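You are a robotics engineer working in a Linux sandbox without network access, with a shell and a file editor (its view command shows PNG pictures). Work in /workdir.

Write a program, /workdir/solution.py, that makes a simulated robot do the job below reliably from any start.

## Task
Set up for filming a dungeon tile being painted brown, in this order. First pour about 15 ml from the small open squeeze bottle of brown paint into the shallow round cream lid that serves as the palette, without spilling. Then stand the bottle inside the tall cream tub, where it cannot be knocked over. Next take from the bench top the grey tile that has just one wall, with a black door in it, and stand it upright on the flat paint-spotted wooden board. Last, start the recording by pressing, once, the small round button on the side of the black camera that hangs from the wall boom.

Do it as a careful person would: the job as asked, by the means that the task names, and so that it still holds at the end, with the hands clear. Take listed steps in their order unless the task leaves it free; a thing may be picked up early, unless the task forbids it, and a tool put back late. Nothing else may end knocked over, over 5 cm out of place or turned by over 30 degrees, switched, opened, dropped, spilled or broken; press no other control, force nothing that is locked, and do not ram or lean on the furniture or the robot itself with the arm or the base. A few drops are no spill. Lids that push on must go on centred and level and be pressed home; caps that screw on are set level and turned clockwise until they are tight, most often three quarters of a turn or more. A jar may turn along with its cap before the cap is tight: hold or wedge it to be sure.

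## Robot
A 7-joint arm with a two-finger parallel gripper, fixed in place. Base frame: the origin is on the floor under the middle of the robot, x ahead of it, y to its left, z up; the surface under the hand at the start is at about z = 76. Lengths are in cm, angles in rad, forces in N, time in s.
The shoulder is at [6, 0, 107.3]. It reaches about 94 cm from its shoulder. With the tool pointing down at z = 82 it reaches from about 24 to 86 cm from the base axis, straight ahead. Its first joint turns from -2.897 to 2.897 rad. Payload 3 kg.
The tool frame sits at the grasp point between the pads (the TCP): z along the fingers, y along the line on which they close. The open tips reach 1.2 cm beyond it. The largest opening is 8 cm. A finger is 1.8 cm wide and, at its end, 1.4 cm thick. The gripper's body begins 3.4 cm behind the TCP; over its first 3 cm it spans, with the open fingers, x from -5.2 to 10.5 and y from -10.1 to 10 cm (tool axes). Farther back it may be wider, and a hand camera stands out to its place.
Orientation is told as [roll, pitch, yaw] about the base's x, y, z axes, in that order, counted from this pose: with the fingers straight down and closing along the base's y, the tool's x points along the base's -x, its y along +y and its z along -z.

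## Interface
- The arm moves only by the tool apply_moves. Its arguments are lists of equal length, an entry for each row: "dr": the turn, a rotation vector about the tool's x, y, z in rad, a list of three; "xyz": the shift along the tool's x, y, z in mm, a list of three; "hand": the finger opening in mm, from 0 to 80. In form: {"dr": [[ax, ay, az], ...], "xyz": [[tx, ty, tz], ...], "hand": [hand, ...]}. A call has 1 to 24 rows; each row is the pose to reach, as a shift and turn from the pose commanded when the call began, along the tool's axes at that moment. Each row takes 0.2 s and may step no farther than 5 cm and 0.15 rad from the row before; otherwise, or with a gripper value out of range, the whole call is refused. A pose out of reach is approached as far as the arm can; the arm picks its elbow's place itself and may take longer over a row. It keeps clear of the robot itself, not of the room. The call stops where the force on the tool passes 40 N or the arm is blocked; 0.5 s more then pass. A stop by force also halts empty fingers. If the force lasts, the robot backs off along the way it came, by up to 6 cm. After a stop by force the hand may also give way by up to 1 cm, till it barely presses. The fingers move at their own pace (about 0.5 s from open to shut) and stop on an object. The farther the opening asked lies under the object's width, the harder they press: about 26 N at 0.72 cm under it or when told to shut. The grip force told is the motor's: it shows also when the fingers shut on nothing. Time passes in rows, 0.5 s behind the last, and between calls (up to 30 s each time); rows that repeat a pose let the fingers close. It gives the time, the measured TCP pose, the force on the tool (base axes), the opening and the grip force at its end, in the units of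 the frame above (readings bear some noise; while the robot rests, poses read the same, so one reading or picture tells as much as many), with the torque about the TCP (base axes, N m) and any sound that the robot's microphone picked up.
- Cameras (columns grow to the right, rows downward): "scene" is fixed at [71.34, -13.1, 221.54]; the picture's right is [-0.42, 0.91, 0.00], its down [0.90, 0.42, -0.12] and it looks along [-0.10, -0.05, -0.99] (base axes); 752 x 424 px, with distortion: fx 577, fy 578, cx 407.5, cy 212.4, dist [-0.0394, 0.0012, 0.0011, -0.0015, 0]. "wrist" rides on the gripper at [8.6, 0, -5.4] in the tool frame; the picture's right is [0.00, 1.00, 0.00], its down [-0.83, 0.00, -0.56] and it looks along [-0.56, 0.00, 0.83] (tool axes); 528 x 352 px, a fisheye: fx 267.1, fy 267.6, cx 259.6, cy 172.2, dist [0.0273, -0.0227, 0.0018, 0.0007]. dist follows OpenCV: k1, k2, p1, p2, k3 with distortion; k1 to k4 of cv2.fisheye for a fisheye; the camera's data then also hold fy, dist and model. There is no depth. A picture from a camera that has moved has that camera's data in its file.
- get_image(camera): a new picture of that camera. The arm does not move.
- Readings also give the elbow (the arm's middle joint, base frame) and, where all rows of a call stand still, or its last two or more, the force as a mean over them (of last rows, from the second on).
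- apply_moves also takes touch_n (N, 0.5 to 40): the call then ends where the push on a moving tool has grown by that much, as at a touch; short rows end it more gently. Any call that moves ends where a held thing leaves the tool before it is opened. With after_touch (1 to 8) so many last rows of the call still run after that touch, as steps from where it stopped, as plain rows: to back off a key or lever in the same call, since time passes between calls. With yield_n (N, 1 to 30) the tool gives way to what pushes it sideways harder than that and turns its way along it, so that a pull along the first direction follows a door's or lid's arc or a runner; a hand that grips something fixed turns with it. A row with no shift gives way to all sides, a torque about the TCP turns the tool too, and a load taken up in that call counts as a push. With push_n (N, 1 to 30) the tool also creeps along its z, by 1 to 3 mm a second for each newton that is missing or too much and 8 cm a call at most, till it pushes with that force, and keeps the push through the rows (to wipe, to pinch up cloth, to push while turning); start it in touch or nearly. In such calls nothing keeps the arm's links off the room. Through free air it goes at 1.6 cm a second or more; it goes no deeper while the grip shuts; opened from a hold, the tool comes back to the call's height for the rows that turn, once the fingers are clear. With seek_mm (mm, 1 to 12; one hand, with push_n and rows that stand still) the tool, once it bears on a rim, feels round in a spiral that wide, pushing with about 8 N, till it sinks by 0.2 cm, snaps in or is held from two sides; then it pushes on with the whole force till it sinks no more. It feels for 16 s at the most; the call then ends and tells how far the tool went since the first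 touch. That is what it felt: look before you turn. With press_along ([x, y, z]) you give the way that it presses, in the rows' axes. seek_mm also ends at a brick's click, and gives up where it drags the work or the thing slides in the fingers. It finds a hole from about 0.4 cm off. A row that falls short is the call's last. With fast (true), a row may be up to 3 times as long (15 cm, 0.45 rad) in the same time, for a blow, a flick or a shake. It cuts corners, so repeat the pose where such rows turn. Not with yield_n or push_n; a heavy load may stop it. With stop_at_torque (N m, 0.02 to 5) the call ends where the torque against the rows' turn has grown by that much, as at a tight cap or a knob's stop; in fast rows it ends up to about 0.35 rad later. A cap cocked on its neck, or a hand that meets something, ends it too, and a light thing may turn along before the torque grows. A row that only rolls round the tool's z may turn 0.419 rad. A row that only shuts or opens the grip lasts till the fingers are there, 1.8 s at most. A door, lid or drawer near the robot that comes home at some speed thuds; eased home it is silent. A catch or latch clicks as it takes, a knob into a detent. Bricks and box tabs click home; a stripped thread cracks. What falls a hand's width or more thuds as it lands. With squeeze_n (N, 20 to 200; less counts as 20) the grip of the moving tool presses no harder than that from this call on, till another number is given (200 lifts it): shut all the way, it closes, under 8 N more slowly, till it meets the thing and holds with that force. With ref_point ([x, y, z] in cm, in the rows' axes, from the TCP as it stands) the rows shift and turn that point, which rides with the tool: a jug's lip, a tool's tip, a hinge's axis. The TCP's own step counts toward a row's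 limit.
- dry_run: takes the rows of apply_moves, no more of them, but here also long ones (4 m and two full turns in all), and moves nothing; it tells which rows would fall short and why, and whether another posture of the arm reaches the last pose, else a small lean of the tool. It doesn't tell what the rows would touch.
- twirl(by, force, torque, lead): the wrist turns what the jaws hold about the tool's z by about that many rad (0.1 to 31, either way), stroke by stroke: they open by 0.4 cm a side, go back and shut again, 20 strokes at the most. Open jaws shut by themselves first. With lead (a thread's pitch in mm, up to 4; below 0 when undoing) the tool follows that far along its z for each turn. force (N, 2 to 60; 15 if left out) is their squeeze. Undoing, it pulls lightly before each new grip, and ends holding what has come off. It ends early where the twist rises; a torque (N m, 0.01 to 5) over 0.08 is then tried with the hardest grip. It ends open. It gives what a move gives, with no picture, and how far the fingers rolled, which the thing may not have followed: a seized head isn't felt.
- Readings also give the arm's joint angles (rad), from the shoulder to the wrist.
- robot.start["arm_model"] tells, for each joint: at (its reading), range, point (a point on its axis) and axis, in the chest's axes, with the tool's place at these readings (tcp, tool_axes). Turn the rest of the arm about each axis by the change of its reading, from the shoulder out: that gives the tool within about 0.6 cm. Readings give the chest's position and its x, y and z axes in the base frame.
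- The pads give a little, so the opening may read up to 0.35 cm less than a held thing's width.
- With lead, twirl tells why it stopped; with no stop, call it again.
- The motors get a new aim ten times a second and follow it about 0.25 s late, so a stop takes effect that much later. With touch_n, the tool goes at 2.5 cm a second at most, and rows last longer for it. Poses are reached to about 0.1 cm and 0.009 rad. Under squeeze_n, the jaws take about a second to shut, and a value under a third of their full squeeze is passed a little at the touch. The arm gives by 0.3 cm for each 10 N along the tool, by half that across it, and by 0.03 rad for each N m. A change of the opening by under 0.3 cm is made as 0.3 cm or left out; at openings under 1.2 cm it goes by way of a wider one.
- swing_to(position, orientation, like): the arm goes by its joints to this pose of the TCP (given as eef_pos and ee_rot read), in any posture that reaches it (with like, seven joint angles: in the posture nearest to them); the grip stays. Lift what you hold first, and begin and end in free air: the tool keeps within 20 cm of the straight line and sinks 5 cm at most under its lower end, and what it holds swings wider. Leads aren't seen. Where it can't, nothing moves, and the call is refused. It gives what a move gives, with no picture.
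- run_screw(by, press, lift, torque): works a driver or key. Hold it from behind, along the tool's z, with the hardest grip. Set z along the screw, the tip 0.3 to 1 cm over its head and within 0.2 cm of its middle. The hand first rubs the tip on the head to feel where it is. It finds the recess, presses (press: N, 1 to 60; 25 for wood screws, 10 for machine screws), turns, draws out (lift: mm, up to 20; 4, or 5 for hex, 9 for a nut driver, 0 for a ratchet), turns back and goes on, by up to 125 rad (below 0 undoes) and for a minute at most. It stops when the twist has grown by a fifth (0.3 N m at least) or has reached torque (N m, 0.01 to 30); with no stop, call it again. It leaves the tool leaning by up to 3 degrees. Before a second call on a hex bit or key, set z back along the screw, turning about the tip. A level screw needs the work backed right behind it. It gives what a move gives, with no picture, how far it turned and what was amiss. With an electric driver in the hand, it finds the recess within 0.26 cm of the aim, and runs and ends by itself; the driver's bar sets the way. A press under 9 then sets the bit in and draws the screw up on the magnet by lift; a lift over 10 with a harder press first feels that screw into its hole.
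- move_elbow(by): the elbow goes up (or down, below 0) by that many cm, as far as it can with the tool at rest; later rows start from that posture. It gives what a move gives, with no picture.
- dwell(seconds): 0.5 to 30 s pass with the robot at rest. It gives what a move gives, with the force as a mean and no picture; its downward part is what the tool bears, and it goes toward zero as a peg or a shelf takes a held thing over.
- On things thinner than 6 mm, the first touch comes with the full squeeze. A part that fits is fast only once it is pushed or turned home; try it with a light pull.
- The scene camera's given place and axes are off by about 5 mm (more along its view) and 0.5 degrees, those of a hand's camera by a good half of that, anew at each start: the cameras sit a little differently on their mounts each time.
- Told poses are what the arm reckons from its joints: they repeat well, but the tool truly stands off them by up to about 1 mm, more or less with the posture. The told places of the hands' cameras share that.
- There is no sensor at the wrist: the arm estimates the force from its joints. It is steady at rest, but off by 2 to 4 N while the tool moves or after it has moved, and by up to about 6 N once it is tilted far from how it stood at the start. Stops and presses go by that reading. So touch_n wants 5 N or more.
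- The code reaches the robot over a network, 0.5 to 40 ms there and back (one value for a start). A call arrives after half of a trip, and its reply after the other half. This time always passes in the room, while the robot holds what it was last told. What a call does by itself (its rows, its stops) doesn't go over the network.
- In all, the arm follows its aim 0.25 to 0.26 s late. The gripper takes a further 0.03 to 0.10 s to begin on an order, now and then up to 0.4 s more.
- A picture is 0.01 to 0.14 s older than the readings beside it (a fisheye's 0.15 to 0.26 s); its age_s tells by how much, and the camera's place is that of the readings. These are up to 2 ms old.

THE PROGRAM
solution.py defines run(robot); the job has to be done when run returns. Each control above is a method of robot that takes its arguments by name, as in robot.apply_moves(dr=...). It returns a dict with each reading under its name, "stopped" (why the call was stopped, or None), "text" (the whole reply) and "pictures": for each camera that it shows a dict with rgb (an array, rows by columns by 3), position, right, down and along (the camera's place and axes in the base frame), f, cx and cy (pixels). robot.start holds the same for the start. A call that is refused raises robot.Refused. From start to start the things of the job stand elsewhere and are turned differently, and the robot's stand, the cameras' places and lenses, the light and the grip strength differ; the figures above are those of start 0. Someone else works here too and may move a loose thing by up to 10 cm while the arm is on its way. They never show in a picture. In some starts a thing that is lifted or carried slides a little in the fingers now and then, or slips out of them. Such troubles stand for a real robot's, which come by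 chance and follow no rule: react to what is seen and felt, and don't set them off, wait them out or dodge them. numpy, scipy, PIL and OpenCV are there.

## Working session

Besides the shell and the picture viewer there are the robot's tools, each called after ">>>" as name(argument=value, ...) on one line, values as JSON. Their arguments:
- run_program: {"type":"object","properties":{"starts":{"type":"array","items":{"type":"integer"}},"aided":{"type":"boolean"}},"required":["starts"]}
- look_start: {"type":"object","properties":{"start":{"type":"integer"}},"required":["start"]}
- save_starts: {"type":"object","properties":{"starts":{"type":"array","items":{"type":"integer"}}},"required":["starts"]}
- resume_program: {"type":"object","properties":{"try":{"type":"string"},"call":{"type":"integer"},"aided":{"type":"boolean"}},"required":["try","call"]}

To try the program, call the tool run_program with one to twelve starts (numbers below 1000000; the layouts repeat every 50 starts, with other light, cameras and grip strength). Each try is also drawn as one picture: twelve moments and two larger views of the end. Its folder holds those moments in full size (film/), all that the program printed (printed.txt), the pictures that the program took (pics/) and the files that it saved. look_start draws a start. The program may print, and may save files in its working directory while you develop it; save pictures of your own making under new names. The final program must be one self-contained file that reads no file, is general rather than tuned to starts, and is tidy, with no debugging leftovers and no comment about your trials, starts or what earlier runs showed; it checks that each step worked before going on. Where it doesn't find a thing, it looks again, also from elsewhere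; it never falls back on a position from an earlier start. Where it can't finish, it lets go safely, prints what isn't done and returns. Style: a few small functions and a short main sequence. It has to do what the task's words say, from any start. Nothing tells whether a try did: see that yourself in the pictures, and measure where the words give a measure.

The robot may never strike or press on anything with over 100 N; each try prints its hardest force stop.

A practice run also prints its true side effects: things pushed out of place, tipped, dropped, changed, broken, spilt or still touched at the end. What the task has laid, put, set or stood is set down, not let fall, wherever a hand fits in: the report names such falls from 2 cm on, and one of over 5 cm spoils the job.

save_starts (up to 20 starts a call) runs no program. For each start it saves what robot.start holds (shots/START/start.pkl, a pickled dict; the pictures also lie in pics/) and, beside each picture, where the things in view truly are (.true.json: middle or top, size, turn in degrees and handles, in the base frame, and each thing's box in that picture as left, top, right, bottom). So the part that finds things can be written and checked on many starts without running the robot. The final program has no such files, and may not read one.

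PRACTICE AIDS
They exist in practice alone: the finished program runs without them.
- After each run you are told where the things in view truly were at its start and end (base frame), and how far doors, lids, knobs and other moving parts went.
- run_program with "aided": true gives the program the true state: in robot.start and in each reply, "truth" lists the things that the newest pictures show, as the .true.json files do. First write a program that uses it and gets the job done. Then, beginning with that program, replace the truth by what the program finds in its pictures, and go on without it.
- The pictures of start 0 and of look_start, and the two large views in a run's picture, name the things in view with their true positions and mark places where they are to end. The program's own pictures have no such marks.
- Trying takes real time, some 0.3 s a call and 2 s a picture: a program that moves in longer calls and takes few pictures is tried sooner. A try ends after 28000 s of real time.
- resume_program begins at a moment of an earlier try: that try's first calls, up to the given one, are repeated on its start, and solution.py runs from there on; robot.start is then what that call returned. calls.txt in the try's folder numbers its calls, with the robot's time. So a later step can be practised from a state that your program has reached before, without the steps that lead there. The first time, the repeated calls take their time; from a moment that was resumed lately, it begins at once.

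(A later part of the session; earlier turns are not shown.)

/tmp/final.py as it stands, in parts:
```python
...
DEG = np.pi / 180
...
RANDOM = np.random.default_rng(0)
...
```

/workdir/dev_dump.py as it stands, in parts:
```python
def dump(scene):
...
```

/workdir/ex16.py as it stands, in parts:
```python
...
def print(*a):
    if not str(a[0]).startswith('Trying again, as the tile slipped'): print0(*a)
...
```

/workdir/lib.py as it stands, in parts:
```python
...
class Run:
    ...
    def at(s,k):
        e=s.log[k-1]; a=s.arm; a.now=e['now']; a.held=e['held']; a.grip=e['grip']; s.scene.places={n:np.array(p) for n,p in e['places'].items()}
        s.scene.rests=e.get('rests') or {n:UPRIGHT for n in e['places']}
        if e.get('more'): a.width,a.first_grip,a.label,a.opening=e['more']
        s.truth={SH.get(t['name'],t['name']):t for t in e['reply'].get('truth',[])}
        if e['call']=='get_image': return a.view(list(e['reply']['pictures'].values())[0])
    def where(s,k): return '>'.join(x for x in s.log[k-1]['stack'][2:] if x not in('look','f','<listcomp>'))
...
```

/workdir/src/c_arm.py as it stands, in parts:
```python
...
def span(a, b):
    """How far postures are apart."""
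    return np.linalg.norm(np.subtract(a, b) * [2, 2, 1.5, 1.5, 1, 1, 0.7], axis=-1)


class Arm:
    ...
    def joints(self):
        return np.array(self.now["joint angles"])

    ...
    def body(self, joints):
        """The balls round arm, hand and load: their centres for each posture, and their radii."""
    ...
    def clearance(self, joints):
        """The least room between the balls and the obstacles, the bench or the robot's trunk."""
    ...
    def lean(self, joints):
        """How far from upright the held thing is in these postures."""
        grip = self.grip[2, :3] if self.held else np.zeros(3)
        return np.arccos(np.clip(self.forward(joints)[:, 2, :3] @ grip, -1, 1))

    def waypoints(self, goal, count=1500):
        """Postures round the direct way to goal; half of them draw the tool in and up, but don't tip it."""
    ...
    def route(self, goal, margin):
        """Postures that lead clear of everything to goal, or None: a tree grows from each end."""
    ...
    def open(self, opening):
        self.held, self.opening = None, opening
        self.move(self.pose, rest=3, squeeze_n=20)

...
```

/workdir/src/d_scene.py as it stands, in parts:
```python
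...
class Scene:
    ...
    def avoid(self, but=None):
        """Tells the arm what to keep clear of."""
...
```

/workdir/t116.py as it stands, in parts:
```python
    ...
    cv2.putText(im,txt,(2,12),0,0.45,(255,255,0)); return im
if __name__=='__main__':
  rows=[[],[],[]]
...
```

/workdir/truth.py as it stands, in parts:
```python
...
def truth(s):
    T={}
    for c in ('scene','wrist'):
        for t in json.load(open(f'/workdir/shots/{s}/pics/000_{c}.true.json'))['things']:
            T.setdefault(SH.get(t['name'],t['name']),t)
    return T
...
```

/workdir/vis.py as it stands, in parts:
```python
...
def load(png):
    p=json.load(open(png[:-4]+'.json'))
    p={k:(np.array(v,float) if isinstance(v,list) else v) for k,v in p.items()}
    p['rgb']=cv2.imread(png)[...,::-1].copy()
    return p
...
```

>>> run_program(starts=[712,620,621,622,623,624,625,626,627,628], aided=true)

```text
start 712: the program ran to its end; ended at 347 s after 181 calls; force stops 0; side effects: none; picture: runs/076_start712/film.png
truly, at the start (base frame, cm): earth stone paint bottle middle [63.3, -6.6, 81.1], turned 60.0 degrees; palette lid middle [70.7, -34.6, 76.9], turned -130.0 degrees; cream mixing tub middle [91.9, 2.3, 80.0], turned -94.0 degrees; single doorway tile middle [61.6, 25.5, 78.9], turned -124.0 degrees; drying board middle [42.3, 7.2, 76.3], turned -173.0 degrees; overhead camera record key middle [56.3, -21.1, 103.5], slid to -0.0 (shut 0.0, open 0.2); overhead camera middle [54.6, -24.0, 102.7], turned to -35.0 degrees (shut -35.0, open 35.0)
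truly, at the end (base frame, cm): earth stone paint bottle middle [91.8, 2.2, 81.5], turned 159.0 degrees; palette lid middle [70.7, -34.6, 76.9], turned -130.0 degrees; cream mixing tub middle [91.9, 2.3, 80.0], turned -94.0 degrees; single doorway tile middle [42.3, 7.6, 79.5], turned -98.0 degrees; drying board middle [42.3, 7.2, 76.3], turned -173.0 degrees; overhead camera middle [54.6, -24.0, 102.7], turned to -34.8 degrees (shut -35.0, open 35.0)
truly, parts that move: overhead camera record key slides from 0 (shut) to 2 (open) mm: -0 at the start, -0 to 1.5 on the way, -0 at the end; overhead camera turns from -35 (shut) to 35 (open) degrees: -35 at the start, -35 to -34.8 on the way, -34.8 at the end; centre unit fourth drawer slides from 0 (shut) to 110 (open) mm: 0 at the start, 0 to 0 on the way, 0 at the end; centre unit third drawer slides from 0 (shut) to 110 (open) mm: 0 at the start, 0 to 0 on the way, 0 at the end; centre unit fifth drawer slides from 0 (shut) to 110 (open) mm: 0 at the start, 0 to 0 on the way, 0 at the end; centre unit second drawer slides from 0 (shut) to 110 (open) mm: 0 at the start, 0 to 0 on the way, 0 at the end; tripod camera shutter key slides from 0 (shut) to 2 (open) mm: -0 at the start, -0 to -0 on the way, -0 at the end; tripod camera record key slides from 0 (shut) to 2 (open) mm: -0 at the start, -0 to -0 on the way, -0 at the end
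Trying again, as the bottle has slid too far in the fingers.
tight | SLID bottle 54 [-0.1  0.   0.3 -4. ] | follow [ 0.  -0.   0.3  6. ] -0.60 | SLID bottle 56 [-0.1 -0.1 -0.  -0.1] | MOVED castle grey paint bottle cap [ 64.5 -49.5  87.5]->[ 64.7 -49.7  87.5] tilt 1 call 59 | impassable lid -0.7 | MOVED castle grey paint bottle cap [ 64.7 -49.7  87.5]->[ 64.5 -49.5  87.5] tilt 0 call 82 | (86.7/87) | ml 10.6/58 | (87.9/88) | ml 17.0/59 | SLID bottle 134 [ 0.2 -0.   0.3  1.8] | follow [ 0.  -0.   0.4  5. ] -0.61 | button [ 56.28 -21.06 103.58] yaw -76 q 0.95 | depth [-0.01 -0.03  0.03] click | cpu 81

start 620: the program ran to its end; ended at 263 s after 143 calls; force stops 0; side effects: none; picture: runs/076_start620/film.png
truly, at the start (base frame, cm): earth stone paint bottle middle [65.2, 39.2, 81.1], turned -33.0 degrees; palette lid middle [44.3, 23.7, 76.9], turned -177.0 degrees; cream mixing tub middle [83.7, 27.0, 80.0], turned 173.0 degrees; single doorway tile middle [57.9, 24.1, 78.9], turned 142.0 degrees; drying board middle [34.4, 41.2, 76.3], turned 88.0 degrees; overhead camera middle [44.6, 6.0, 102.7], turned to -35.0 degrees (shut -35.0, open 35.0); camera boom middle [72.1, 4.2, 142.0], turned to -12.0 degrees (shut -12.0, open 75.0)
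truly, at the end (base frame, cm): earth stone paint bottle middle [83.5, 26.8, 81.5], turned -33.0 degrees; palette lid middle [44.3, 23.7, 76.9], turned -177.0 degrees; cream mixing tub middle [83.7, 27.0, 80.0], turned 173.0 degrees; single doorway tile middle [34.7, 41.3, 79.5], turned 162.0 degrees; drying board middle [34.4, 41.3, 76.3], turned 88.0 degrees; overhead camera record key middle [46.3, 8.9, 103.5], slid to -0.0 (shut 0.0, open 0.2); overhead camera middle [44.6, 6.0, 102.7], turned to -35.0 degrees (shut -35.0, open 35.0)
truly, parts that move: overhead camera turns from -35 (shut) to 35 (open) degrees: -35 at the start, -35 to -35 on the way, -35 at the end; camera boom turns from -12 (shut) to 75 (open) degrees: -12 at the start, -12 to -12 on the way, -12 at the end; overhead camera record key slides from 0 (shut) to 2 (open) mm: -0 at the start, -0 to 1.3 on the way, -0 at the end; centre unit first drawer slides from 0 (shut) to 110 (open) mm: -0 at the start, -0 to -0 on the way, -0 at the end
(86.8/86) | ml 3.7/48 | ml 10.1/56 | ml 7.5/61 | (87.9/87) | ml 4.6/57 | ml 14.5/54 | ml 13.4/58 | button [ 46.21   8.95 103.42] yaw -73 q 0.94 | depth [-0.08  0.09  0.03] click | cpu 70

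start 621: the program ran to its end; ended at 271 s after 141 calls; force stops 0; side effects: none; picture: runs/076_start621/film.png
truly, at the start (base frame, cm): earth stone paint bottle middle [60.3, -40.5, 81.1], turned -84.0 degrees; palette lid middle [42.8, -39.6, 76.9], turned 30.0 degrees; cream mixing tub middle [82.1, -41.6, 80.0], turned -173.0 degrees; single doorway tile middle [52.2, -17.7, 78.9], turned 91.0 degrees; drying board middle [28.6, -24.0, 76.3], turned 111.0 degrees; overhead camera middle [44.6, -44.0, 102.7], turned to -35.0 degrees (shut -35.0, open 35.0)
truly, at the end (base frame, cm): earth stone paint bottle middle [81.5, -42.4, 81.5], turned -67.0 degrees; palette lid middle [42.8, -39.6, 76.9], turned 30.0 degrees; cream mixing tub middle [82.2, -41.5, 80.0], turned -173.0 degrees; single doorway tile middle [28.7, -23.6, 79.5], turned 140.0 degrees; drying board middle [28.6, -24.0, 76.3], turned 111.0 degrees; overhead camera record key middle [46.3, -41.1, 103.5], slid to -0.0 (shut 0.0, open 0.2); overhead camera middle [44.6, -44.0, 102.7], turned to -35.0 degrees (shut -35.0, open 35.0)
truly, parts that move: overhead camera turns from -35 (shut) to 35 (open) degrees: -35 at the start, -35 to -35 on the way, -35 at the end; overhead camera record key slides from 0 (shut) to 2 (open) mm: -0 at the start, -0 to 1.4 on the way, -0 at the end; centre unit third drawer slides from 0 (shut) to 110 (open) mm: 0 at the start, 0 to 0 on the way, 0 at the end; centre unit second drawer slides from 0 (shut) to 110 (open) mm: 0 at the start, 0 to 0 on the way, 0 at the end; centre unit fourth drawer slides from 0 (shut) to 110 (open) mm: 0 at the start, 0 to 0 on the way, 0 at the end; centre unit first drawer slides from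 0 (shut) to 110 (open) mm: -0 at the start, -0 to -0 on the way, -0 at the end; camera boom turns from -12 (shut) to 75 (open) degrees: -12 at the start, -12 to -12 on the way, -12 at the end
MOVED single doorway tile [ 52.2 -17.7  78.9]->[ 48.5 -21.8  78.9] tilt 0 call 22 | (86.4/87) | ml 9.3/63 | (88.3/88) | ml 15.5/61 | dim tub [-0.01 -0.02  0.  ] 0.38 | lost tile [0.04 0.05 0.01] 0.11 | found tile [ 48.4 -21.8  76. ] up [0. 0. 1.] | button [ 46.25 -40.91 103.7 ] yaw -73 q 0.95 | depth [ 0.1   0.09 -0.05] click | cpu 81

start 622: the program ran to its end; ended at 261 s after 137 calls; force stops 0; side effects: none; picture: runs/076_start622/film.png
truly, at the start (base frame, cm): earth stone paint bottle middle [47.8, 42.0, 81.1], turned 128.0 degrees; palette lid middle [57.1, 17.1, 76.9], turned 48.0 degrees; cream mixing tub middle [68.8, 61.8, 80.0], turned -33.0 degrees; single doorway tile middle [24.4, 43.6, 78.9], turned 154.0 degrees; drying board middle [32.5, 20.9, 76.3], turned 120.0 degrees
truly, at the end (base frame, cm): earth stone paint bottle middle [69.7, 61.1, 81.5], turned 128.0 degrees; palette lid middle [57.1, 17.1, 76.9], turned 48.0 degrees; cream mixing tub middle [68.8, 61.8, 80.0], turned -33.0 degrees; single doorway tile middle [32.3, 21.4, 79.5], turned -120.0 degrees; drying board middle [32.5, 20.9, 76.3], turned 120.0 degrees; overhead camera middle [55.6, 21.7, 102.7], turned to -35.0 degrees (shut -35.0, open 35.0)
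truly, parts that move: overhead camera record key slides from 0 (shut) to 2 (open) mm: -0 at the start, -0 to 1.4 on the way, -0 at the end; overhead camera turns from -35 (shut) to 35 (open) degrees: -35 at the start, -35 to -35 on the way, -35 at the end; tripod camera shutter key slides from 0 (shut) to 2 (open) mm: -0 at the start, -0 to -0 on the way, -0 at the end; tripod camera record key slides from 0 (shut) to 2 (open) mm: -0 at the start, -0 to -0 on the way, -0 at the end; camera boom turns from -12 (shut) to 75 (open) degrees: -12 at the start, -12 to -12 on the way, -12 at the end; centre unit first drawer slides from 0 (shut) to 110 (open) mm: -0 at the start, -0 to -0 on the way, -0 at the end; centre unit second drawer slides from 0 (shut) to 110 (open) mm: 0 at the start, 0 to 0 on the way, 0 at the end
(86.8/87) | ml 9.9/64/0.9 | (87.7/88) | ml 12.3/55 | ml 20.9/32 | ml 24.2/32 | button [ 54.78  25.11 103.58] yaw -29 q 0.96 | depth [-0.16  0.03  0.01] click | cpu 64

start 623: the program ran to its end; ended at 291 s after 149 calls; force stops 0; side effects: none; picture: runs/076_start623/film.png
truly, at the start (base frame, cm): earth stone paint bottle middle [79.5, 26.5, 81.1], turned -171.0 degrees; palette lid middle [71.6, -5.8, 76.9], turned 4.0 degrees; cream mixing tub middle [61.3, 33.0, 80.0], turned -48.0 degrees; single doorway tile middle [76.9, 16.3, 78.9], turned -101.0 degrees; drying board middle [64.0, 11.1, 76.3], turned -34.0 degrees; overhead camera middle [83.9, 7.5, 102.7], turned to -35.0 degrees (shut -35.0, open 35.0)
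truly, at the end (base frame, cm): earth stone paint bottle middle [61.2, 33.1, 81.5], turned -156.0 degrees; palette lid middle [71.6, -5.8, 76.9], turned 4.0 degrees; cream mixing tub middle [61.3, 33.0, 80.0], turned -48.0 degrees; single doorway tile middle [63.0, 11.7, 79.5], turned -110.0 degrees; drying board middle [64.0, 11.1, 76.3], turned -34.0 degrees
truly, parts that move: overhead camera turns from -35 (shut) to 35 (open) degrees: -35 at the start, -35 to -34.2 on the way, -34.2 at the end; overhead camera record key slides from 0 (shut) to 2 (open) mm: -0 at the start, -0 to 1.4 on the way, -0 at the end
(87.1/86) | ml 9.3/54 | ml 8.7/60 | (88.0/87) | ml 11.8/52 | ml 11.3/58 | (89.0/88) | ml 15.7/53 | ml 15.7/60 | button [ 82.75  10.79 103.45] yaw -28 q 0.94 | depth [0.12 0.07 0.07] click | cpu 70

start 624: the program ran to its end; ended at 236 s after 119 calls; force stops 0; side effects: none; picture: runs/076_start624/film.png
truly, at the start (base frame, cm): earth stone paint bottle middle [31.9, 56.2, 81.1], turned -120.0 degrees; palette lid middle [56.5, 41.5, 76.9], turned 133.0 degrees; cream mixing tub middle [73.0, 57.1, 80.0], turned 151.0 degrees; single doorway tile middle [51.6, 61.1, 78.9], turned -68.0 degrees; drying board middle [21.5, 42.9, 76.3], turned 13.0 degrees; overhead camera middle [55.6, 21.7, 102.7], turned to -35.0 degrees (shut -35.0, open 35.0); coiled steel cable middle [79.4, -22.4, 105.7]
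truly, at the end (base frame, cm): earth stone paint bottle middle [73.1, 57.1, 81.5], turned 136.0 degrees; palette lid middle [56.5, 41.5, 76.9], turned 133.0 degrees; cream mixing tub middle [73.0, 57.1, 80.0], turned 151.0 degrees; single doorway tile middle [22.2, 42.8, 79.5], turned -32.0 degrees; drying board middle [21.5, 42.9, 76.3], turned 13.0 degrees; overhead camera record key middle [54.7, 24.9, 103.5], slid to -0.0 (shut 0.0, open 0.2); overhead camera middle [55.6, 21.7, 102.7], turned to -34.9 degrees (shut -35.0, open 35.0)
truly, parts that move: overhead camera turns from -35 (shut) to 35 (open) degrees: -35 at the start, -35 to -34.9 on the way, -34.9 at the end; overhead camera record key slides from 0 (shut) to 2 (open) mm: -0 at the start, -0 to 1.4 on the way, -0 at the end; centre unit first drawer slides from 0 (shut) to 110 (open) mm: -0 at the start, -0 to -0 on the way, -0 at the end; centre unit second drawer slides from 0 (shut) to 110 (open) mm: 0 at the start, 0 to 0 on the way, 0 at the end
(87.0/86) | ml 2.7/50/0.9 | ml 9.1/58 | (88.0/88) | ml 14.5/64 | button [ 54.7   24.82 103.38] yaw -28 q 0.96 | depth [-0.11  0.01 -0.02] click | cpu 62

start 625: the program ran to its end; ended at 360 s after 187 calls; force stops 0; side effects: none; picture: runs/076_start625/film.png
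truly, at the start (base frame, cm): earth stone paint bottle middle [18.3, 69.9, 81.1], turned 106.0 degrees; palette lid middle [50.1, 44.3, 76.9], turned -28.0 degrees; cream mixing tub middle [30.7, 85.1, 80.0], turned 131.0 degrees; single doorway tile middle [23.4, 42.1, 78.9], turned 28.0 degrees; drying board middle [42.0, 58.0, 76.3], turned 88.0 degrees; overhead camera record key middle [46.1, 51.3, 103.5], slid to -0.0 (shut 0.0, open 0.2); overhead camera middle [49.0, 49.6, 102.7], turned to -35.0 degrees (shut -35.0, open 35.0)
truly, at the end (base frame, cm): earth stone paint bottle middle [30.9, 84.9, 81.5], turned 91.0 degrees; palette lid middle [50.1, 44.3, 76.9], turned -28.0 degrees; cream mixing tub middle [30.7, 85.1, 80.0], turned 131.0 degrees; single doorway tile middle [42.0, 58.1, 79.5], turned 133.0 degrees; drying board middle [42.0, 58.0, 76.3], turned 88.0 degrees; overhead camera middle [49.0, 49.6, 102.7], turned to -35.0 degrees (shut -35.0, open 35.0)
truly, parts that move: overhead camera record key slides from 0 (shut) to 2 (open) mm: -0 at the start, -0 to 1.3 on the way, -0 at the end; overhead camera turns from -35 (shut) to 35 (open) degrees: -35 at the start, -35 to -35 on the way, -35 at the end; tripod camera shutter key slides from 0 (shut) to 2 (open) mm: -0 at the start, -0 to -0 on the way, -0 at the end; tripod camera record key slides from 0 (shut) to 2 (open) mm: -0 at the start, -0 to -0 on the way, -0 at the end; camera boom turns from -12 (shut) to 75 (open) degrees: -12 at the start, -12 to -12 on the way, -12 at the end; centre unit first drawer slides from 0 (shut) to 110 (open) mm: -0 at the start, -0 to -0 on the way, -0 at the end; centre unit sixth drawer slides from 0 (shut) to 110 (open) mm: 0 at the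 start, 0 to 0 on the way, 0 at the end; centre unit fifth drawer slides from 0 (shut) to 110 (open) mm: 0 at the start, 0 to 0 on the way, 0 at the end
(86.7/85) | ml 6.2/55 | ml 5.2/54 | ml -1.4/47 | (87.9/87) | ml 8.1/56 | ml 9.0/59 | (89.3/88) | ml 13.9/51 | ml 12.1/41 | ml 22.6/34 | button [ 46.03  51.35 103.55] yaw 16 q 0.94 | depth [-0.13  0.04  0.01] click | cpu 86

start 626: the program ran to its end; ended at 334 s after 177 calls; force stops 0; side effects: none; picture: runs/076_start626/film.png
truly, at the start (base frame, cm): earth stone paint bottle middle [67.3, 44.0, 81.1], turned -67.0 degrees; palette lid middle [59.7, 7.5, 76.9], turned -171.0 degrees; cream mixing tub middle [82.2, 19.0, 80.0], turned -138.0 degrees; single doorway tile middle [67.8, 18.2, 78.9], turned -54.0 degrees; drying board middle [44.3, 20.6, 76.3], turned 43.0 degrees
truly, at the end (base frame, cm): earth stone paint bottle middle [82.1, 19.2, 81.5], turned 171.0 degrees; palette lid middle [59.7, 7.5, 76.9], turned -171.0 degrees; cream mixing tub middle [82.2, 19.0, 80.0], turned -138.0 degrees; single doorway tile middle [44.4, 20.8, 79.5], turned -2.0 degrees; drying board middle [44.3, 20.6, 76.3], turned 43.0 degrees
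truly, parts that move: overhead camera turns from -35 (shut) to 35 (open) degrees: -35 at the start, -35 to -34.7 on the way, -34.7 at the end; overhead camera record key slides from 0 (shut) to 2 (open) mm: -0 at the start, -0 to 1.3 on the way, -0 at the end
Trying again, as the tile slipped out of the fingers.
(86.9/87) | ml 5.1/53 | ml 6.8/42 | ml 9.1/66 | (88.0/87) | ml 13.7/62 | follow [0.  0.  0.1 3.3] -0.66 | MOVED single doorway tile [67.8 18.2 78.9]->[75.6 12.  78.9] tilt 0 call 94 | lost tile [ 0.05 -0.97 -0.04] 0.07 | found tile [75.6 12.3 76. ] up [0. 0. 1.] | STOP 118 take stopped in row 4: the held thing left the tool; the commanded pose is now t | found tile [75.9 12.4 76. ] up [0. 0. 1.] | button [ 79.37   7.28 103.5 ] yaw -23 q 0.93 | depth [ 0.01 -0.03  0.01] click | cpu 103

start 627: the program ran to its end; ended at 580 s after 200 calls; force stops 0; side effects: none; picture: runs/076_start627/film.png
truly, at the start (base frame, cm): earth stone paint bottle middle [41.2, 78.4, 81.1], turned -116.0 degrees; palette lid middle [56.5, 43.6, 76.9], turned 168.0 degrees; cream mixing tub middle [30.5, 80.5, 80.0], turned -136.0 degrees; single doorway tile middle [5.4, 75.9, 78.9], turned 19.0 degrees; drying board middle [26.1, 54.0, 76.3], turned 137.0 degrees; overhead camera middle [34.4, 42.9, 102.7], turned to -35.0 degrees (shut -35.0, open 35.0); coiled steel cable middle [58.2, -1.2, 105.7]; camera boom middle [55.1, 61.0, 142.0], turned to -12.0 degrees (shut -12.0, open 75.0); castle grey paint bottle cap middle [59.4, 31.8, 87.5], turned -105.0 degrees; spare toggle switch middle [68.1, -4.7, 109.3], turned to -20.0 degrees (shut -20.0, open 20.0); crumpled grey mailer bag middle [74.9, 3.9, 107.4], its own corners [[65.0, 5.9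, 105.8], [74.3, -5.6, 106.2], [84.6, 2.3, 105.6], [75.2, 13.8, 106.2]], 70% lying open
truly, at the end (base frame, cm): earth stone paint bottle middle [30.8, 80.6, 81.5], turned -24.0 degrees; palette lid middle [56.5, 43.6, 76.9], turned 168.0 degrees; cream mixing tub middle [30.5, 80.5, 80.0], turned -136.0 degrees; single doorway tile middle [26.1, 54.0, 79.5], turned 2.0 degrees; drying board middle [26.1, 54.0, 76.3], turned 137.0 degrees; overhead camera middle [34.4, 42.9, 102.7], turned to -35.0 degrees (shut -35.0, open 35.0)
truly, parts that move: overhead camera turns from -35 (shut) to 35 (open) degrees: -35 at the start, -35 to -35 on the way, -35 at the end; camera boom turns from -12 (shut) to 75 (open) degrees: -12 at the start, -12 to -12 on the way, -12 at the end; spare toggle switch turns from -20 (shut) to 20 (open) degrees: -20 at the start, -20 to -20 on the way, -20 at the end; tripod camera shutter key slides from 0 (shut) to 2 (open) mm: -0 at the start, -0 to -0 on the way, -0 at the end; tripod camera record key slides from 0 (shut) to 2 (open) mm: -0 at the start, -0 to -0 on the way, -0 at the end; overhead camera record key slides from 0 (shut) to 2 (open) mm: -0 at the start, -0 to 1.3 on the way, -0 at the end
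dim bottle [-0.01  0.02  0.  ] 0.40 | tight | tight | tight | (86.9/85) | ml 23.6/27 | ml 8.0/44 | ml 6.3/37 | tight | tight | (88.3/86) | ml 8.5/45 | ml 8.4/61 | (89.5/87) | ml 22.9/34 | ml 13.2/51 | ml 12.5/42 | tight | tight | tight | button [ 33.47  46.19 103.62] yaw -27 q 0.93 | depth [-0.03  0.    0.04] click | cpu 496

start 628: the program ran to its end; ended at 268 s after 141 calls; force stops 0; side effects: none; picture: runs/076_start628/film.png
truly, at the start (base frame, cm): earth stone paint bottle middle [84.1, 30.5, 81.1], turned 178.0 degrees; palette lid middle [65.5, 3.7, 76.9], turned -158.0 degrees; cream mixing tub middle [85.1, 41.9, 80.0], turned 83.0 degrees; single doorway tile middle [46.5, 27.7, 78.9], turned 45.0 degrees; drying board middle [59.1, 17.4, 76.3], turned 144.0 degrees; overhead camera middle [73.3, 4.0, 102.7], turned to -35.0 degrees (shut -35.0, open 35.0)
truly, at the end (base frame, cm): earth stone paint bottle middle [85.0, 41.8, 81.5], turned -170.0 degrees; palette lid middle [65.5, 3.7, 76.9], turned -159.0 degrees; cream mixing tub middle [85.1, 41.9, 80.0], turned 83.0 degrees; single doorway tile middle [59.2, 17.3, 79.5], turned 40.0 degrees; drying board middle [59.1, 17.4, 76.3], turned 144.0 degrees; overhead camera middle [73.3, 4.0, 102.7], turned to -34.8 degrees (shut -35.0, open 35.0)
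truly, parts that move: overhead camera turns from -35 (shut) to 35 (open) degrees: -35 at the start, -35 to -34.8 on the way, -34.8 at the end; overhead camera record key slides from 0 (shut) to 2 (open) mm: -0 at the start, -0 to 1.4 on the way, -0 at the end; camera boom turns from -12 (shut) to 75 (open) degrees: -12 at the start, -12 to -12 on the way, -12 at the end; tripod camera shutter key slides from 0 (shut) to 2 (open) mm: -0 at the start, -0 to -0 on the way, -0 at the end
(86.9/86) | ml 7.4/65 | (88.0/87) | ml 9.9/65 | (89.1/88) | ml 12.4/50 | ml 13.0/55 | ml 15.6/58 | button [ 72.33   7.   103.5 ] yaw -29 q 0.85 | depth [-0.09  0.06  0.  ] click | cpu 64
```

```bash
cd /workdir && export OMP_NUM_THREADS=1 OPENBLAS_NUM_THREADS=1; cat > t119.py <<'EOF'
from lib import *
import lib
note=brief=lambda *a:None
lib.note=lib.brief=note
r=Run(sys.argv[1]); arm,scene=r.arm,r.scene
G=np.array([64.5,-49.5])
for k in range(50,64):
    r.at(k); scene.avoid('lid'); c,rad=arm.body(arm.joints[None]); c=c[0]
    room=arm.obstacles.query(c)[0]-rad
    # true distance to the grey bottle (r 1.6, up to z 88.5)
    d=np.hypot(np.maximum(np.linalg.norm(c[:,:2]-G,axis=1)-np.where(c[:,2]>86,1.2,1.6),0),np.maximum(c[:,2]-88.6,0))-rad
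    print(k,r.where(k)[-22:],'model',room.min().round(2),room.argmin(),'true',d.min().round(2),d.argmin(),c[d.argmin()].round(1),rad[d.argmin()],arm.now['force'],{n[:12]:(t['centre'],t['size'],t['tilt']) for n,t in r.truth.items() if 'castle' in n} if k in(54,59) else '')
print(scene.heights[64+115-4:64+115+6,-50+115-4:-50+115+6])
EOF
python3 t119.py 076_start712; grep -n "option" runs/076_start712/notes.txt runs/076_start627/notes.txt
```

```text
50 >reach>go>travel>swing model 6.37 21 true 21.16 13 [ 41.3 -43.2  96.3] 2.9 [1.3, 0.2, 0.9] 
51 >reach>go>travel>swing model 4.37 8 true 3.81 35 [ 58.9 -46.   90.6] 1.9 [-0.4, 1.5, -0.8] 
52 >reach>go>travel>swing model 3.53 36 true 3.13 36 [ 60.4 -44.3  85.7] 1.9 [0.3, -0.6, 0.2] 
53 n>reach>go>travel>wait model 3.51 36 true 3.11 36 [ 60.4 -44.3  85.7] 1.9 [0.5, -0.4, 0.2] 
54 _portion>reach>confirm model 3.51 36 true 3.11 36 [ 60.4 -44.3  85.7] 1.9 [0.5, -0.4, 0.2] {'castle grey ': ([64.5, -49.5, 81.2], [4.0, 4.0, 10.3], 0)}
55 empt>pour_portion>move model 1.08 33 true 0.29 12 [ 61.4 -45.9  92.5] 5.0 [0.4, 0.5, 0.0] 
56 mpt>pour_portion>watch model 1.08 33 true 0.29 12 [ 61.4 -45.9  92.5] 5.0 [0.4, 0.5, 0.0] 
57 empt>pour_portion>move model -0.0 12 true -1.29 12 [ 61.5 -47.1  91.2] 5.0 [0.9, 0.4, -0.3] 
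58 empt>pour_portion>wait model -0.0 12 true -1.29 12 [ 61.5 -47.1  91.2] 5.0 [0.8, 0.3, -0.2] 
59 mpt>pour_portion>watch model -0.0 12 true -1.29 12 [ 61.5 -47.1  91.2] 5.0 [0.8, 0.3, -0.2] {'castle grey ': ([64.7, -49.7, 87.5], [2.4, 2.3, 4.4], 1)}
60 empt>pour_portion>move model 1.22 33 true 2.11 12 [ 61.4 -44.4  93.9] 5.0 [0.6, 0.4, -0.8] 
61 empt>pour_portion>move model 2.66 23 true 2.55 15 [ 59.7 -45.5  90.7] 2.9 [0.8, 0.7, -0.5] 
62 e_hand>go>travel>swing model 3.57 33 true 13.35 24 [ 51.3 -43.2  95.2] 1.6 [0.5, -0.2, -0.4] 
63 e_hand>go>travel>swing model 9.75 13 true 25.89 13 [ 36.  -40.9  92.1] 2.9 [0.4, 0.9, 0.4] 
[[ 0.   0.   0.   0.   0.   0.   0.   0.   0.   0. ]
 [ 0.   0.   0.   0.   0.   0.   0.   0.   0.   0. ]
 [ 0.   0.   0.   0.   0.   0.   0.   0.   0.   0. ]
 [ 0.   0.   0.  13.5  3.  10.5  0.   0.   0.   0. ]
 [ 0.   0.   9.  10.5 13.5  9.   4.5  0.   0.   0. ]
 [ 0.  42.  42.  10.5  0.   4.5  1.5  0.   0.   0. ]
 [ 1.5 10.5 12.   7.5 12.   3.   0.   0.   0.   0. ]
 [ 7.5  7.5  7.5  7.5  6.   0.   0.   0.   0.   0. ]
 [ 0.   0.   0.   0.   0.   0.   0.   0.   0.   0. ]
 [ 0.   0.   0.   0.   0.   0.   0.   0.   0.   0. ]]
runs/076_start712/notes.txt:15:pour option [ 4.71  0.9   6.5  10.  ]
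runs/076_start712/notes.txt:35:pour option [ 4.71  0.9   6.5  10.  ]
runs/076_start712/notes.txt:53:pour option [ 4.71  0.9   6.5  10.  ]
runs/076_start627/notes.txt:16:pour option [ 3.14 -0.3   4.4   0.  ]
runs/076_start627/notes.txt:49:pour option [3.93 0.3  6.5  0.  ]
runs/076_start627/notes.txt:71:pour option [3.93 0.3  4.4  0.  ]
```

View /workdir/runs/076_start627/film.png

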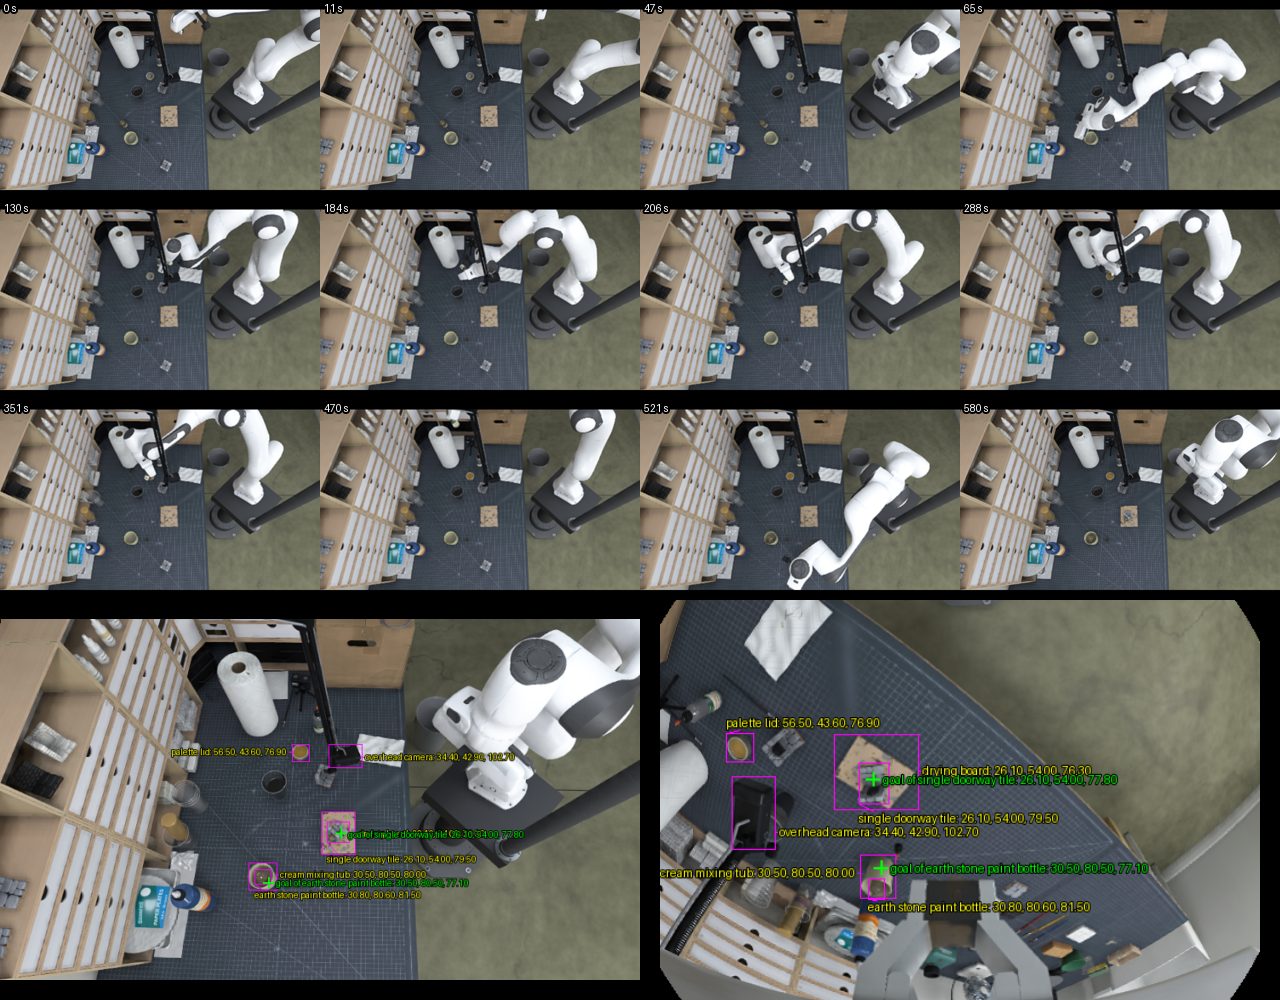

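```bash
cd /workdir && export OMP_NUM_THREADS=1 OPENBLAS_NUM_THREADS=1; python3 - <<'EOF'
import pickle,numpy as np
st,log,_=pickle.load(open('/workdir/runs/076_start627/log.pkl','rb'))
for k,e in enumerate(log[:175]):
    dt=e['now']['time_s']-log[k-1]['now']['time_s']
    if k>14 and dt>12 or (k>14 and e['call']=='dwell' and 'travel' in e['stack']): print(k+1,round(dt),e['call'],'>'.join(e['stack'][4:-2])[-44:],np.round(log[k-1]['now']['joint angles'],1))
EOF
```

```text
19 1 dwell pour_portion>hold_bottle>take>reach>go [ 1.4  0.8 -0.2  1.5 -1.   0.5  1.6]
27 25 swing_to pour_portion>reach>go>look_round>gaze>go [ 1.2  1.  -0.1  1.1 -0.9  0.5  1.4]
34 1 dwell pour_portion>reach>go>look_round>gaze>go [ 0.8  0.2 -0.1  2.3 -0.7  0.5  0.8]
36 31 swing_to pour_portion>reach>go>look_round>gaze>go [ 0.8  0.2 -0.1  2.3 -0.7  0.5  0.8]
37 1 dwell pour_portion>reach>go>look_round>gaze>go [ 0.8  0.2 -0.1  2.3 -0.7  0.5  0.8]
39 32 swing_to pour_portion>reach>go [ 0.8  0.2 -0.1  2.3 -0.7  0.5  0.8]
46 1 dwell pour_portion>reach>go [ 0.1  0.9  0.8  1.5 -0.5  0.8 -2. ]
62 1 dwell lid_content>gaze>go [ 0.   1.1  1.   1.4 -0.6  1.4 -3.4]
72 1 dwell lid_content>gaze>go [0.3 0.7 0.4 1.7 0.2 0.8 0. ]
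75 1 dwell pour_portion>reach>go>look_round>gaze>go [ 0.3  0.6  0.5  1.7  0.2  1.  -0.2]
77 31 swing_to pour_portion>reach>go>look_round>gaze>go [ 0.3  0.6  0.5  1.7  0.2  1.  -0.2]
78 1 dwell pour_portion>reach>go>look_round>gaze>go [ 0.3  0.6  0.5  1.7  0.1  1.1 -0.4]
80 30 swing_to pour_portion>reach>go [ 0.3  0.6  0.5  1.7  0.1  1.1 -0.4]
85 1 dwell pour_portion>reach>go [ 0.1  0.9  0.7  1.5 -0.9  1.1 -3. ]
99 29 swing_to lid_content>gaze>go [ 0.2  0.9  0.7  1.5 -0.8  1.1 -3. ]
101 1 dwell lid_content>gaze>go [ 0.1  1.   0.9  1.4 -0.5  1.3 -3.4]
106 1 dwell pour_portion>reach>go [ 0.2  0.8  0.6  1.5 -0.8  1.1 -3. ]
120 31 swing_to lid_content>gaze>go [ 0.3  0.8  0.6  1.5 -0.7  1.1 -3. ]
123 1 dwell lid_content>gaze>go [ 0.1  0.9  0.8  1.5 -0.4  1.3 -3.5]
132 1 dwell lid_content>gaze>go [ 0.4  0.7  0.3  1.7  0.3  0.8 -0. ]
134 32 swing_to stow_bottle>reach>go>look_round>gaze>go [ 0.4  0.7  0.3  1.7  0.3  0.8 -0. ]
141 1 dwell stow_bottle>reach>go>look_round>gaze>go [ 1.1  1.   0.2  1.1  0.2  1.  -0.2]
146 1 dwell stow_bottle>reach>go>look_round>gaze>go [ 1.3  1.2 -0.1  0.7  0.1  0.9 -1.2]
151 1 dwell stow_bottle>reach>go [ 1.2  0.8 -0.   1.4  1.1  0.8 -1.7]
166 1 dwell move_tile>take>reach>go [ 1.7  0.9 -0.1  1.1  0.1  1.2 -1.9]
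175 1 dwell move_tile>reach>go [ 1.2  0.4  0.   2.1 -0.   0.6 -2. ]
```

```bash
cd /workdir && export OMP_NUM_THREADS=1 OPENBLAS_NUM_THREADS=1; cat > t120.py <<'EOF'
# collect the hard route queries
from lib import *
import lib
note=brief=lambda *a:None
lib.note=lib.brief=note
Q=[]
for f in sys.argv[2:]:
    r=Run(f); arm,scene=r.arm,r.scene; k0=None
    for k,e in enumerate(r.log,1):
        if e['call']=='swing_to' and k0 is None: k0=k
        if e['call']=='dwell' and k0:
            if k-k0>=5 and k0>15:
                r.at(k0); arm.now=r.log[k0-2]['now']; scene.avoid(); goal=np.array(e['now']['joint angles'])
                t=time.time(); ok=[arm.route(goal,3) is not None for _ in range(3)]; t=(time.time()-t)/3
                if t>1.8 or not all(ok): Q.append((f,k0,goal)); print(f,k0,sum(ok),round(t,1),arm.held,arm.clearance(np.array([arm.joints,goal])).round(1),flush=True)
            k0=None
pickle.dump(Q,open(sys.argv[1],'wb'))
EOF
python3 t120.py v/q1.pkl 076_start627 076_start712 075_start615 076_start625 > /tmp/b1.txt 2>&1 & python3 t120.py v/q2.pkl 075_start612 075_start619 076_start621 076_start620 070_start602 070_start605 075_start616; wait; cat /tmp/b1.txt
```

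```text
075_start612 27 2 7.6 bottle [4.5 3.2]
075_start612 41 3 3.4 bottle [2.6 4.5]
075_start612 63 3 2.7 bottle [4.5 0.5]
075_start612 91 2 3.8 bottle [1.5 2.6]
075_start612 103 3 3.7 bottle [2.6 2.3]
075_start612 127 3 3.4 bottle [2.3 3.2]
075_start612 145 3 3.5 bottle [1.7 2.3]
075_start612 169 3 3.1 bottle [2.2 2.5]
076_start620 28 3 2.4 bottle [4.5 3.5]
076_start620 48 3 1.9 bottle [3.  4.2]
070_start602 17 3 1.9 None [4.5 4.2]
070_start602 54 3 2.2 bottle [3.  1.2]
070_start602 107 3 2.5 bottle [2.4 2.9]
070_start605 17 3 3.0 None [4.5 3.2]
070_start605 49 3 2.6 bottle [2.3 3.3]
075_start616 83 3 2.0 bottle [1.7 3.1]
076_start627 27 3 5.3 bottle [2.3 2.9]
076_start627 39 2 7.6 bottle [ 2.9 -0.3]
076_start627 64 2 5.1 bottle [2.8 3.2]
076_start627 80 0 6.7 bottle [3.3 2.3]
076_start627 125 2 4.9 bottle [2.8 3. ]
076_start627 134 0 8.5 bottle [3.  4.1]
076_start712 29 3 1.8 bottle [2.2 2.1]
076_start712 44 3 4.1 bottle [3.1 3.5]
076_start712 62 3 3.5 bottle [2.7 3.6]
076_start712 125 3 4.2 bottle [3.3 2.6]
075_start615 17 3 1.9 None [4.5 4.5]
075_start615 31 3 2.5 bottle [4.5 2. ]
075_start615 113 0 9.1 bottle [4.5 4.5]
076_start625 28 3 2.6 bottle [4.3 4.5]
076_start625 123 3 4.8 bottle [2.9 2.6]
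076_start625 153 3 3.5 tile [4.5 2.8]
076_start625 171 3 2.9 None [2.1 4.5]
```

```bash
cd /workdir && export OMP_NUM_THREADS=1 OPENBLAS_NUM_THREADS=1; cat > t121.py <<'EOF'
from lib import *
import lib
note=brief=lambda *a:None
lib.note=lib.brief=note
def route(self, goal, margin, N=300, local=0.0, every=0, count=1500):
    def spare(joints):
        return np.where(self.lean(joints) < most_lean, self.clearance(joints), -99)
    def advance(a, b):
        line = np.linspace(a, b, int(span(a, b) / 0.06) + 3)
        need = np.minimum(margin, (tight + 2 * span(line[:, None], ends)).min(1))
        blocked = np.nonzero(spare(line) < need)[0]
        return line[max(blocked[0] - 3, 0)] if len(blocked) else b
    ends, nodes = np.array([self.joints, goal]), self.waypoints(goal,count)
    tight, most_lean = self.clearance(ends) - 0.3, max(*self.lean(ends), 35 * DEG) + 8 * DEG
    nodes = nodes[spare(nodes) > margin + 1][:N]; n=len(nodes)
    trees = [[[end]] for end in ends]
    for count, target in enumerate([goal, *nodes[np.argsort(span(nodes[:, None], ends).sum(1))]]):
        order=trees[::(-1) ** count]
        if local and count>40 and count%4<2:
            base=order[0][RANDOM.integers(len(order[0]))][-1]
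            c=np.clip(base+RANDOM.normal(size=(24,7))*local*np.array([.5,.5,.7,.7,1,1,1.4]),self.low+.1,self.high-.1); c=c[spare(c)>margin]
            if len(c): target=c[np.argmax(span(c[:,None],np.array([p[-1] for p in order[0]])).min(1))]
        for tree in order:
            path = tree[np.argmin(span([path[-1] for path in tree], target))]
            target = advance(path[-1], target)
            tree.append(path + [target])
        if trees[0][-1][-1] is trees[1][-1][-1]: return count,n
    return None,n
Q=[q for f in('v/q1.pkl','v/q2.pkl') for q in pickle.load(open(f,'rb')) if (q[0][-3:],q[1]) in [('627',39),('627',64),('627',80),('627',125),('627',134),('612',27),('612',91),('615',113)]]
if __name__=='__main__':
  for kw in eval(sys.argv[1]):
    o=[]; t=time.time()
    for f,k0,goal in Q:
        r=Run(f); r.at(k0); r.arm.now=r.log[k0-2]['now']; r.scene.avoid()
        R=[route(r.arm,goal,3,**kw) for _ in range(3)]; o.append(f"{[x[0] for x in R]}/{R[0][1]}".replace('None','-').replace(' ',''))
    print(kw,round(time.time()-t),*o,flush=True)
EOF
python3 t121.py "[{},dict(N=900,count=4500)]" > /tmp/b1.txt 2>&1 & python3 t121.py "[dict(local=0.4),dict(local=0.4,N=600,count=3000)]"; wait; cat /tmp/b1.txt
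```

```text
{'local': 0.4} 128 [-,242,246]/242 [36,112,39]/274 [-,176,-]/238 [150,58,-]/297 [-,-,-]/300 [145,77,53]/263 [60,53,90]/300 [37,27,23]/300
{'local': 0.4, 'N': 600, 'count': 3000} 192 [477,450,451]/523 [92,70,73]/580 [317,-,316]/432 [131,165,86]/590 [-,-,483]/600 [72,112,59]/545 [93,52,92]/600 [10,20,54]/600
{} 149 [225,243,209]/242 [89,48,51]/284 [-,-,-]/208 [-,-,72]/300 [-,-,-]/300 [-,-,-]/283 [129,77,-]/300 [36,15,32]/300
{'N': 900, 'count': 4500} 306 [643,681,689]/757 [148,152,48]/849 [-,-,-]/679 [130,10,178]/868 [-,-,-]/900 [-,53,241]/783 [278,222,207]/900 [15,58,47]/900
```

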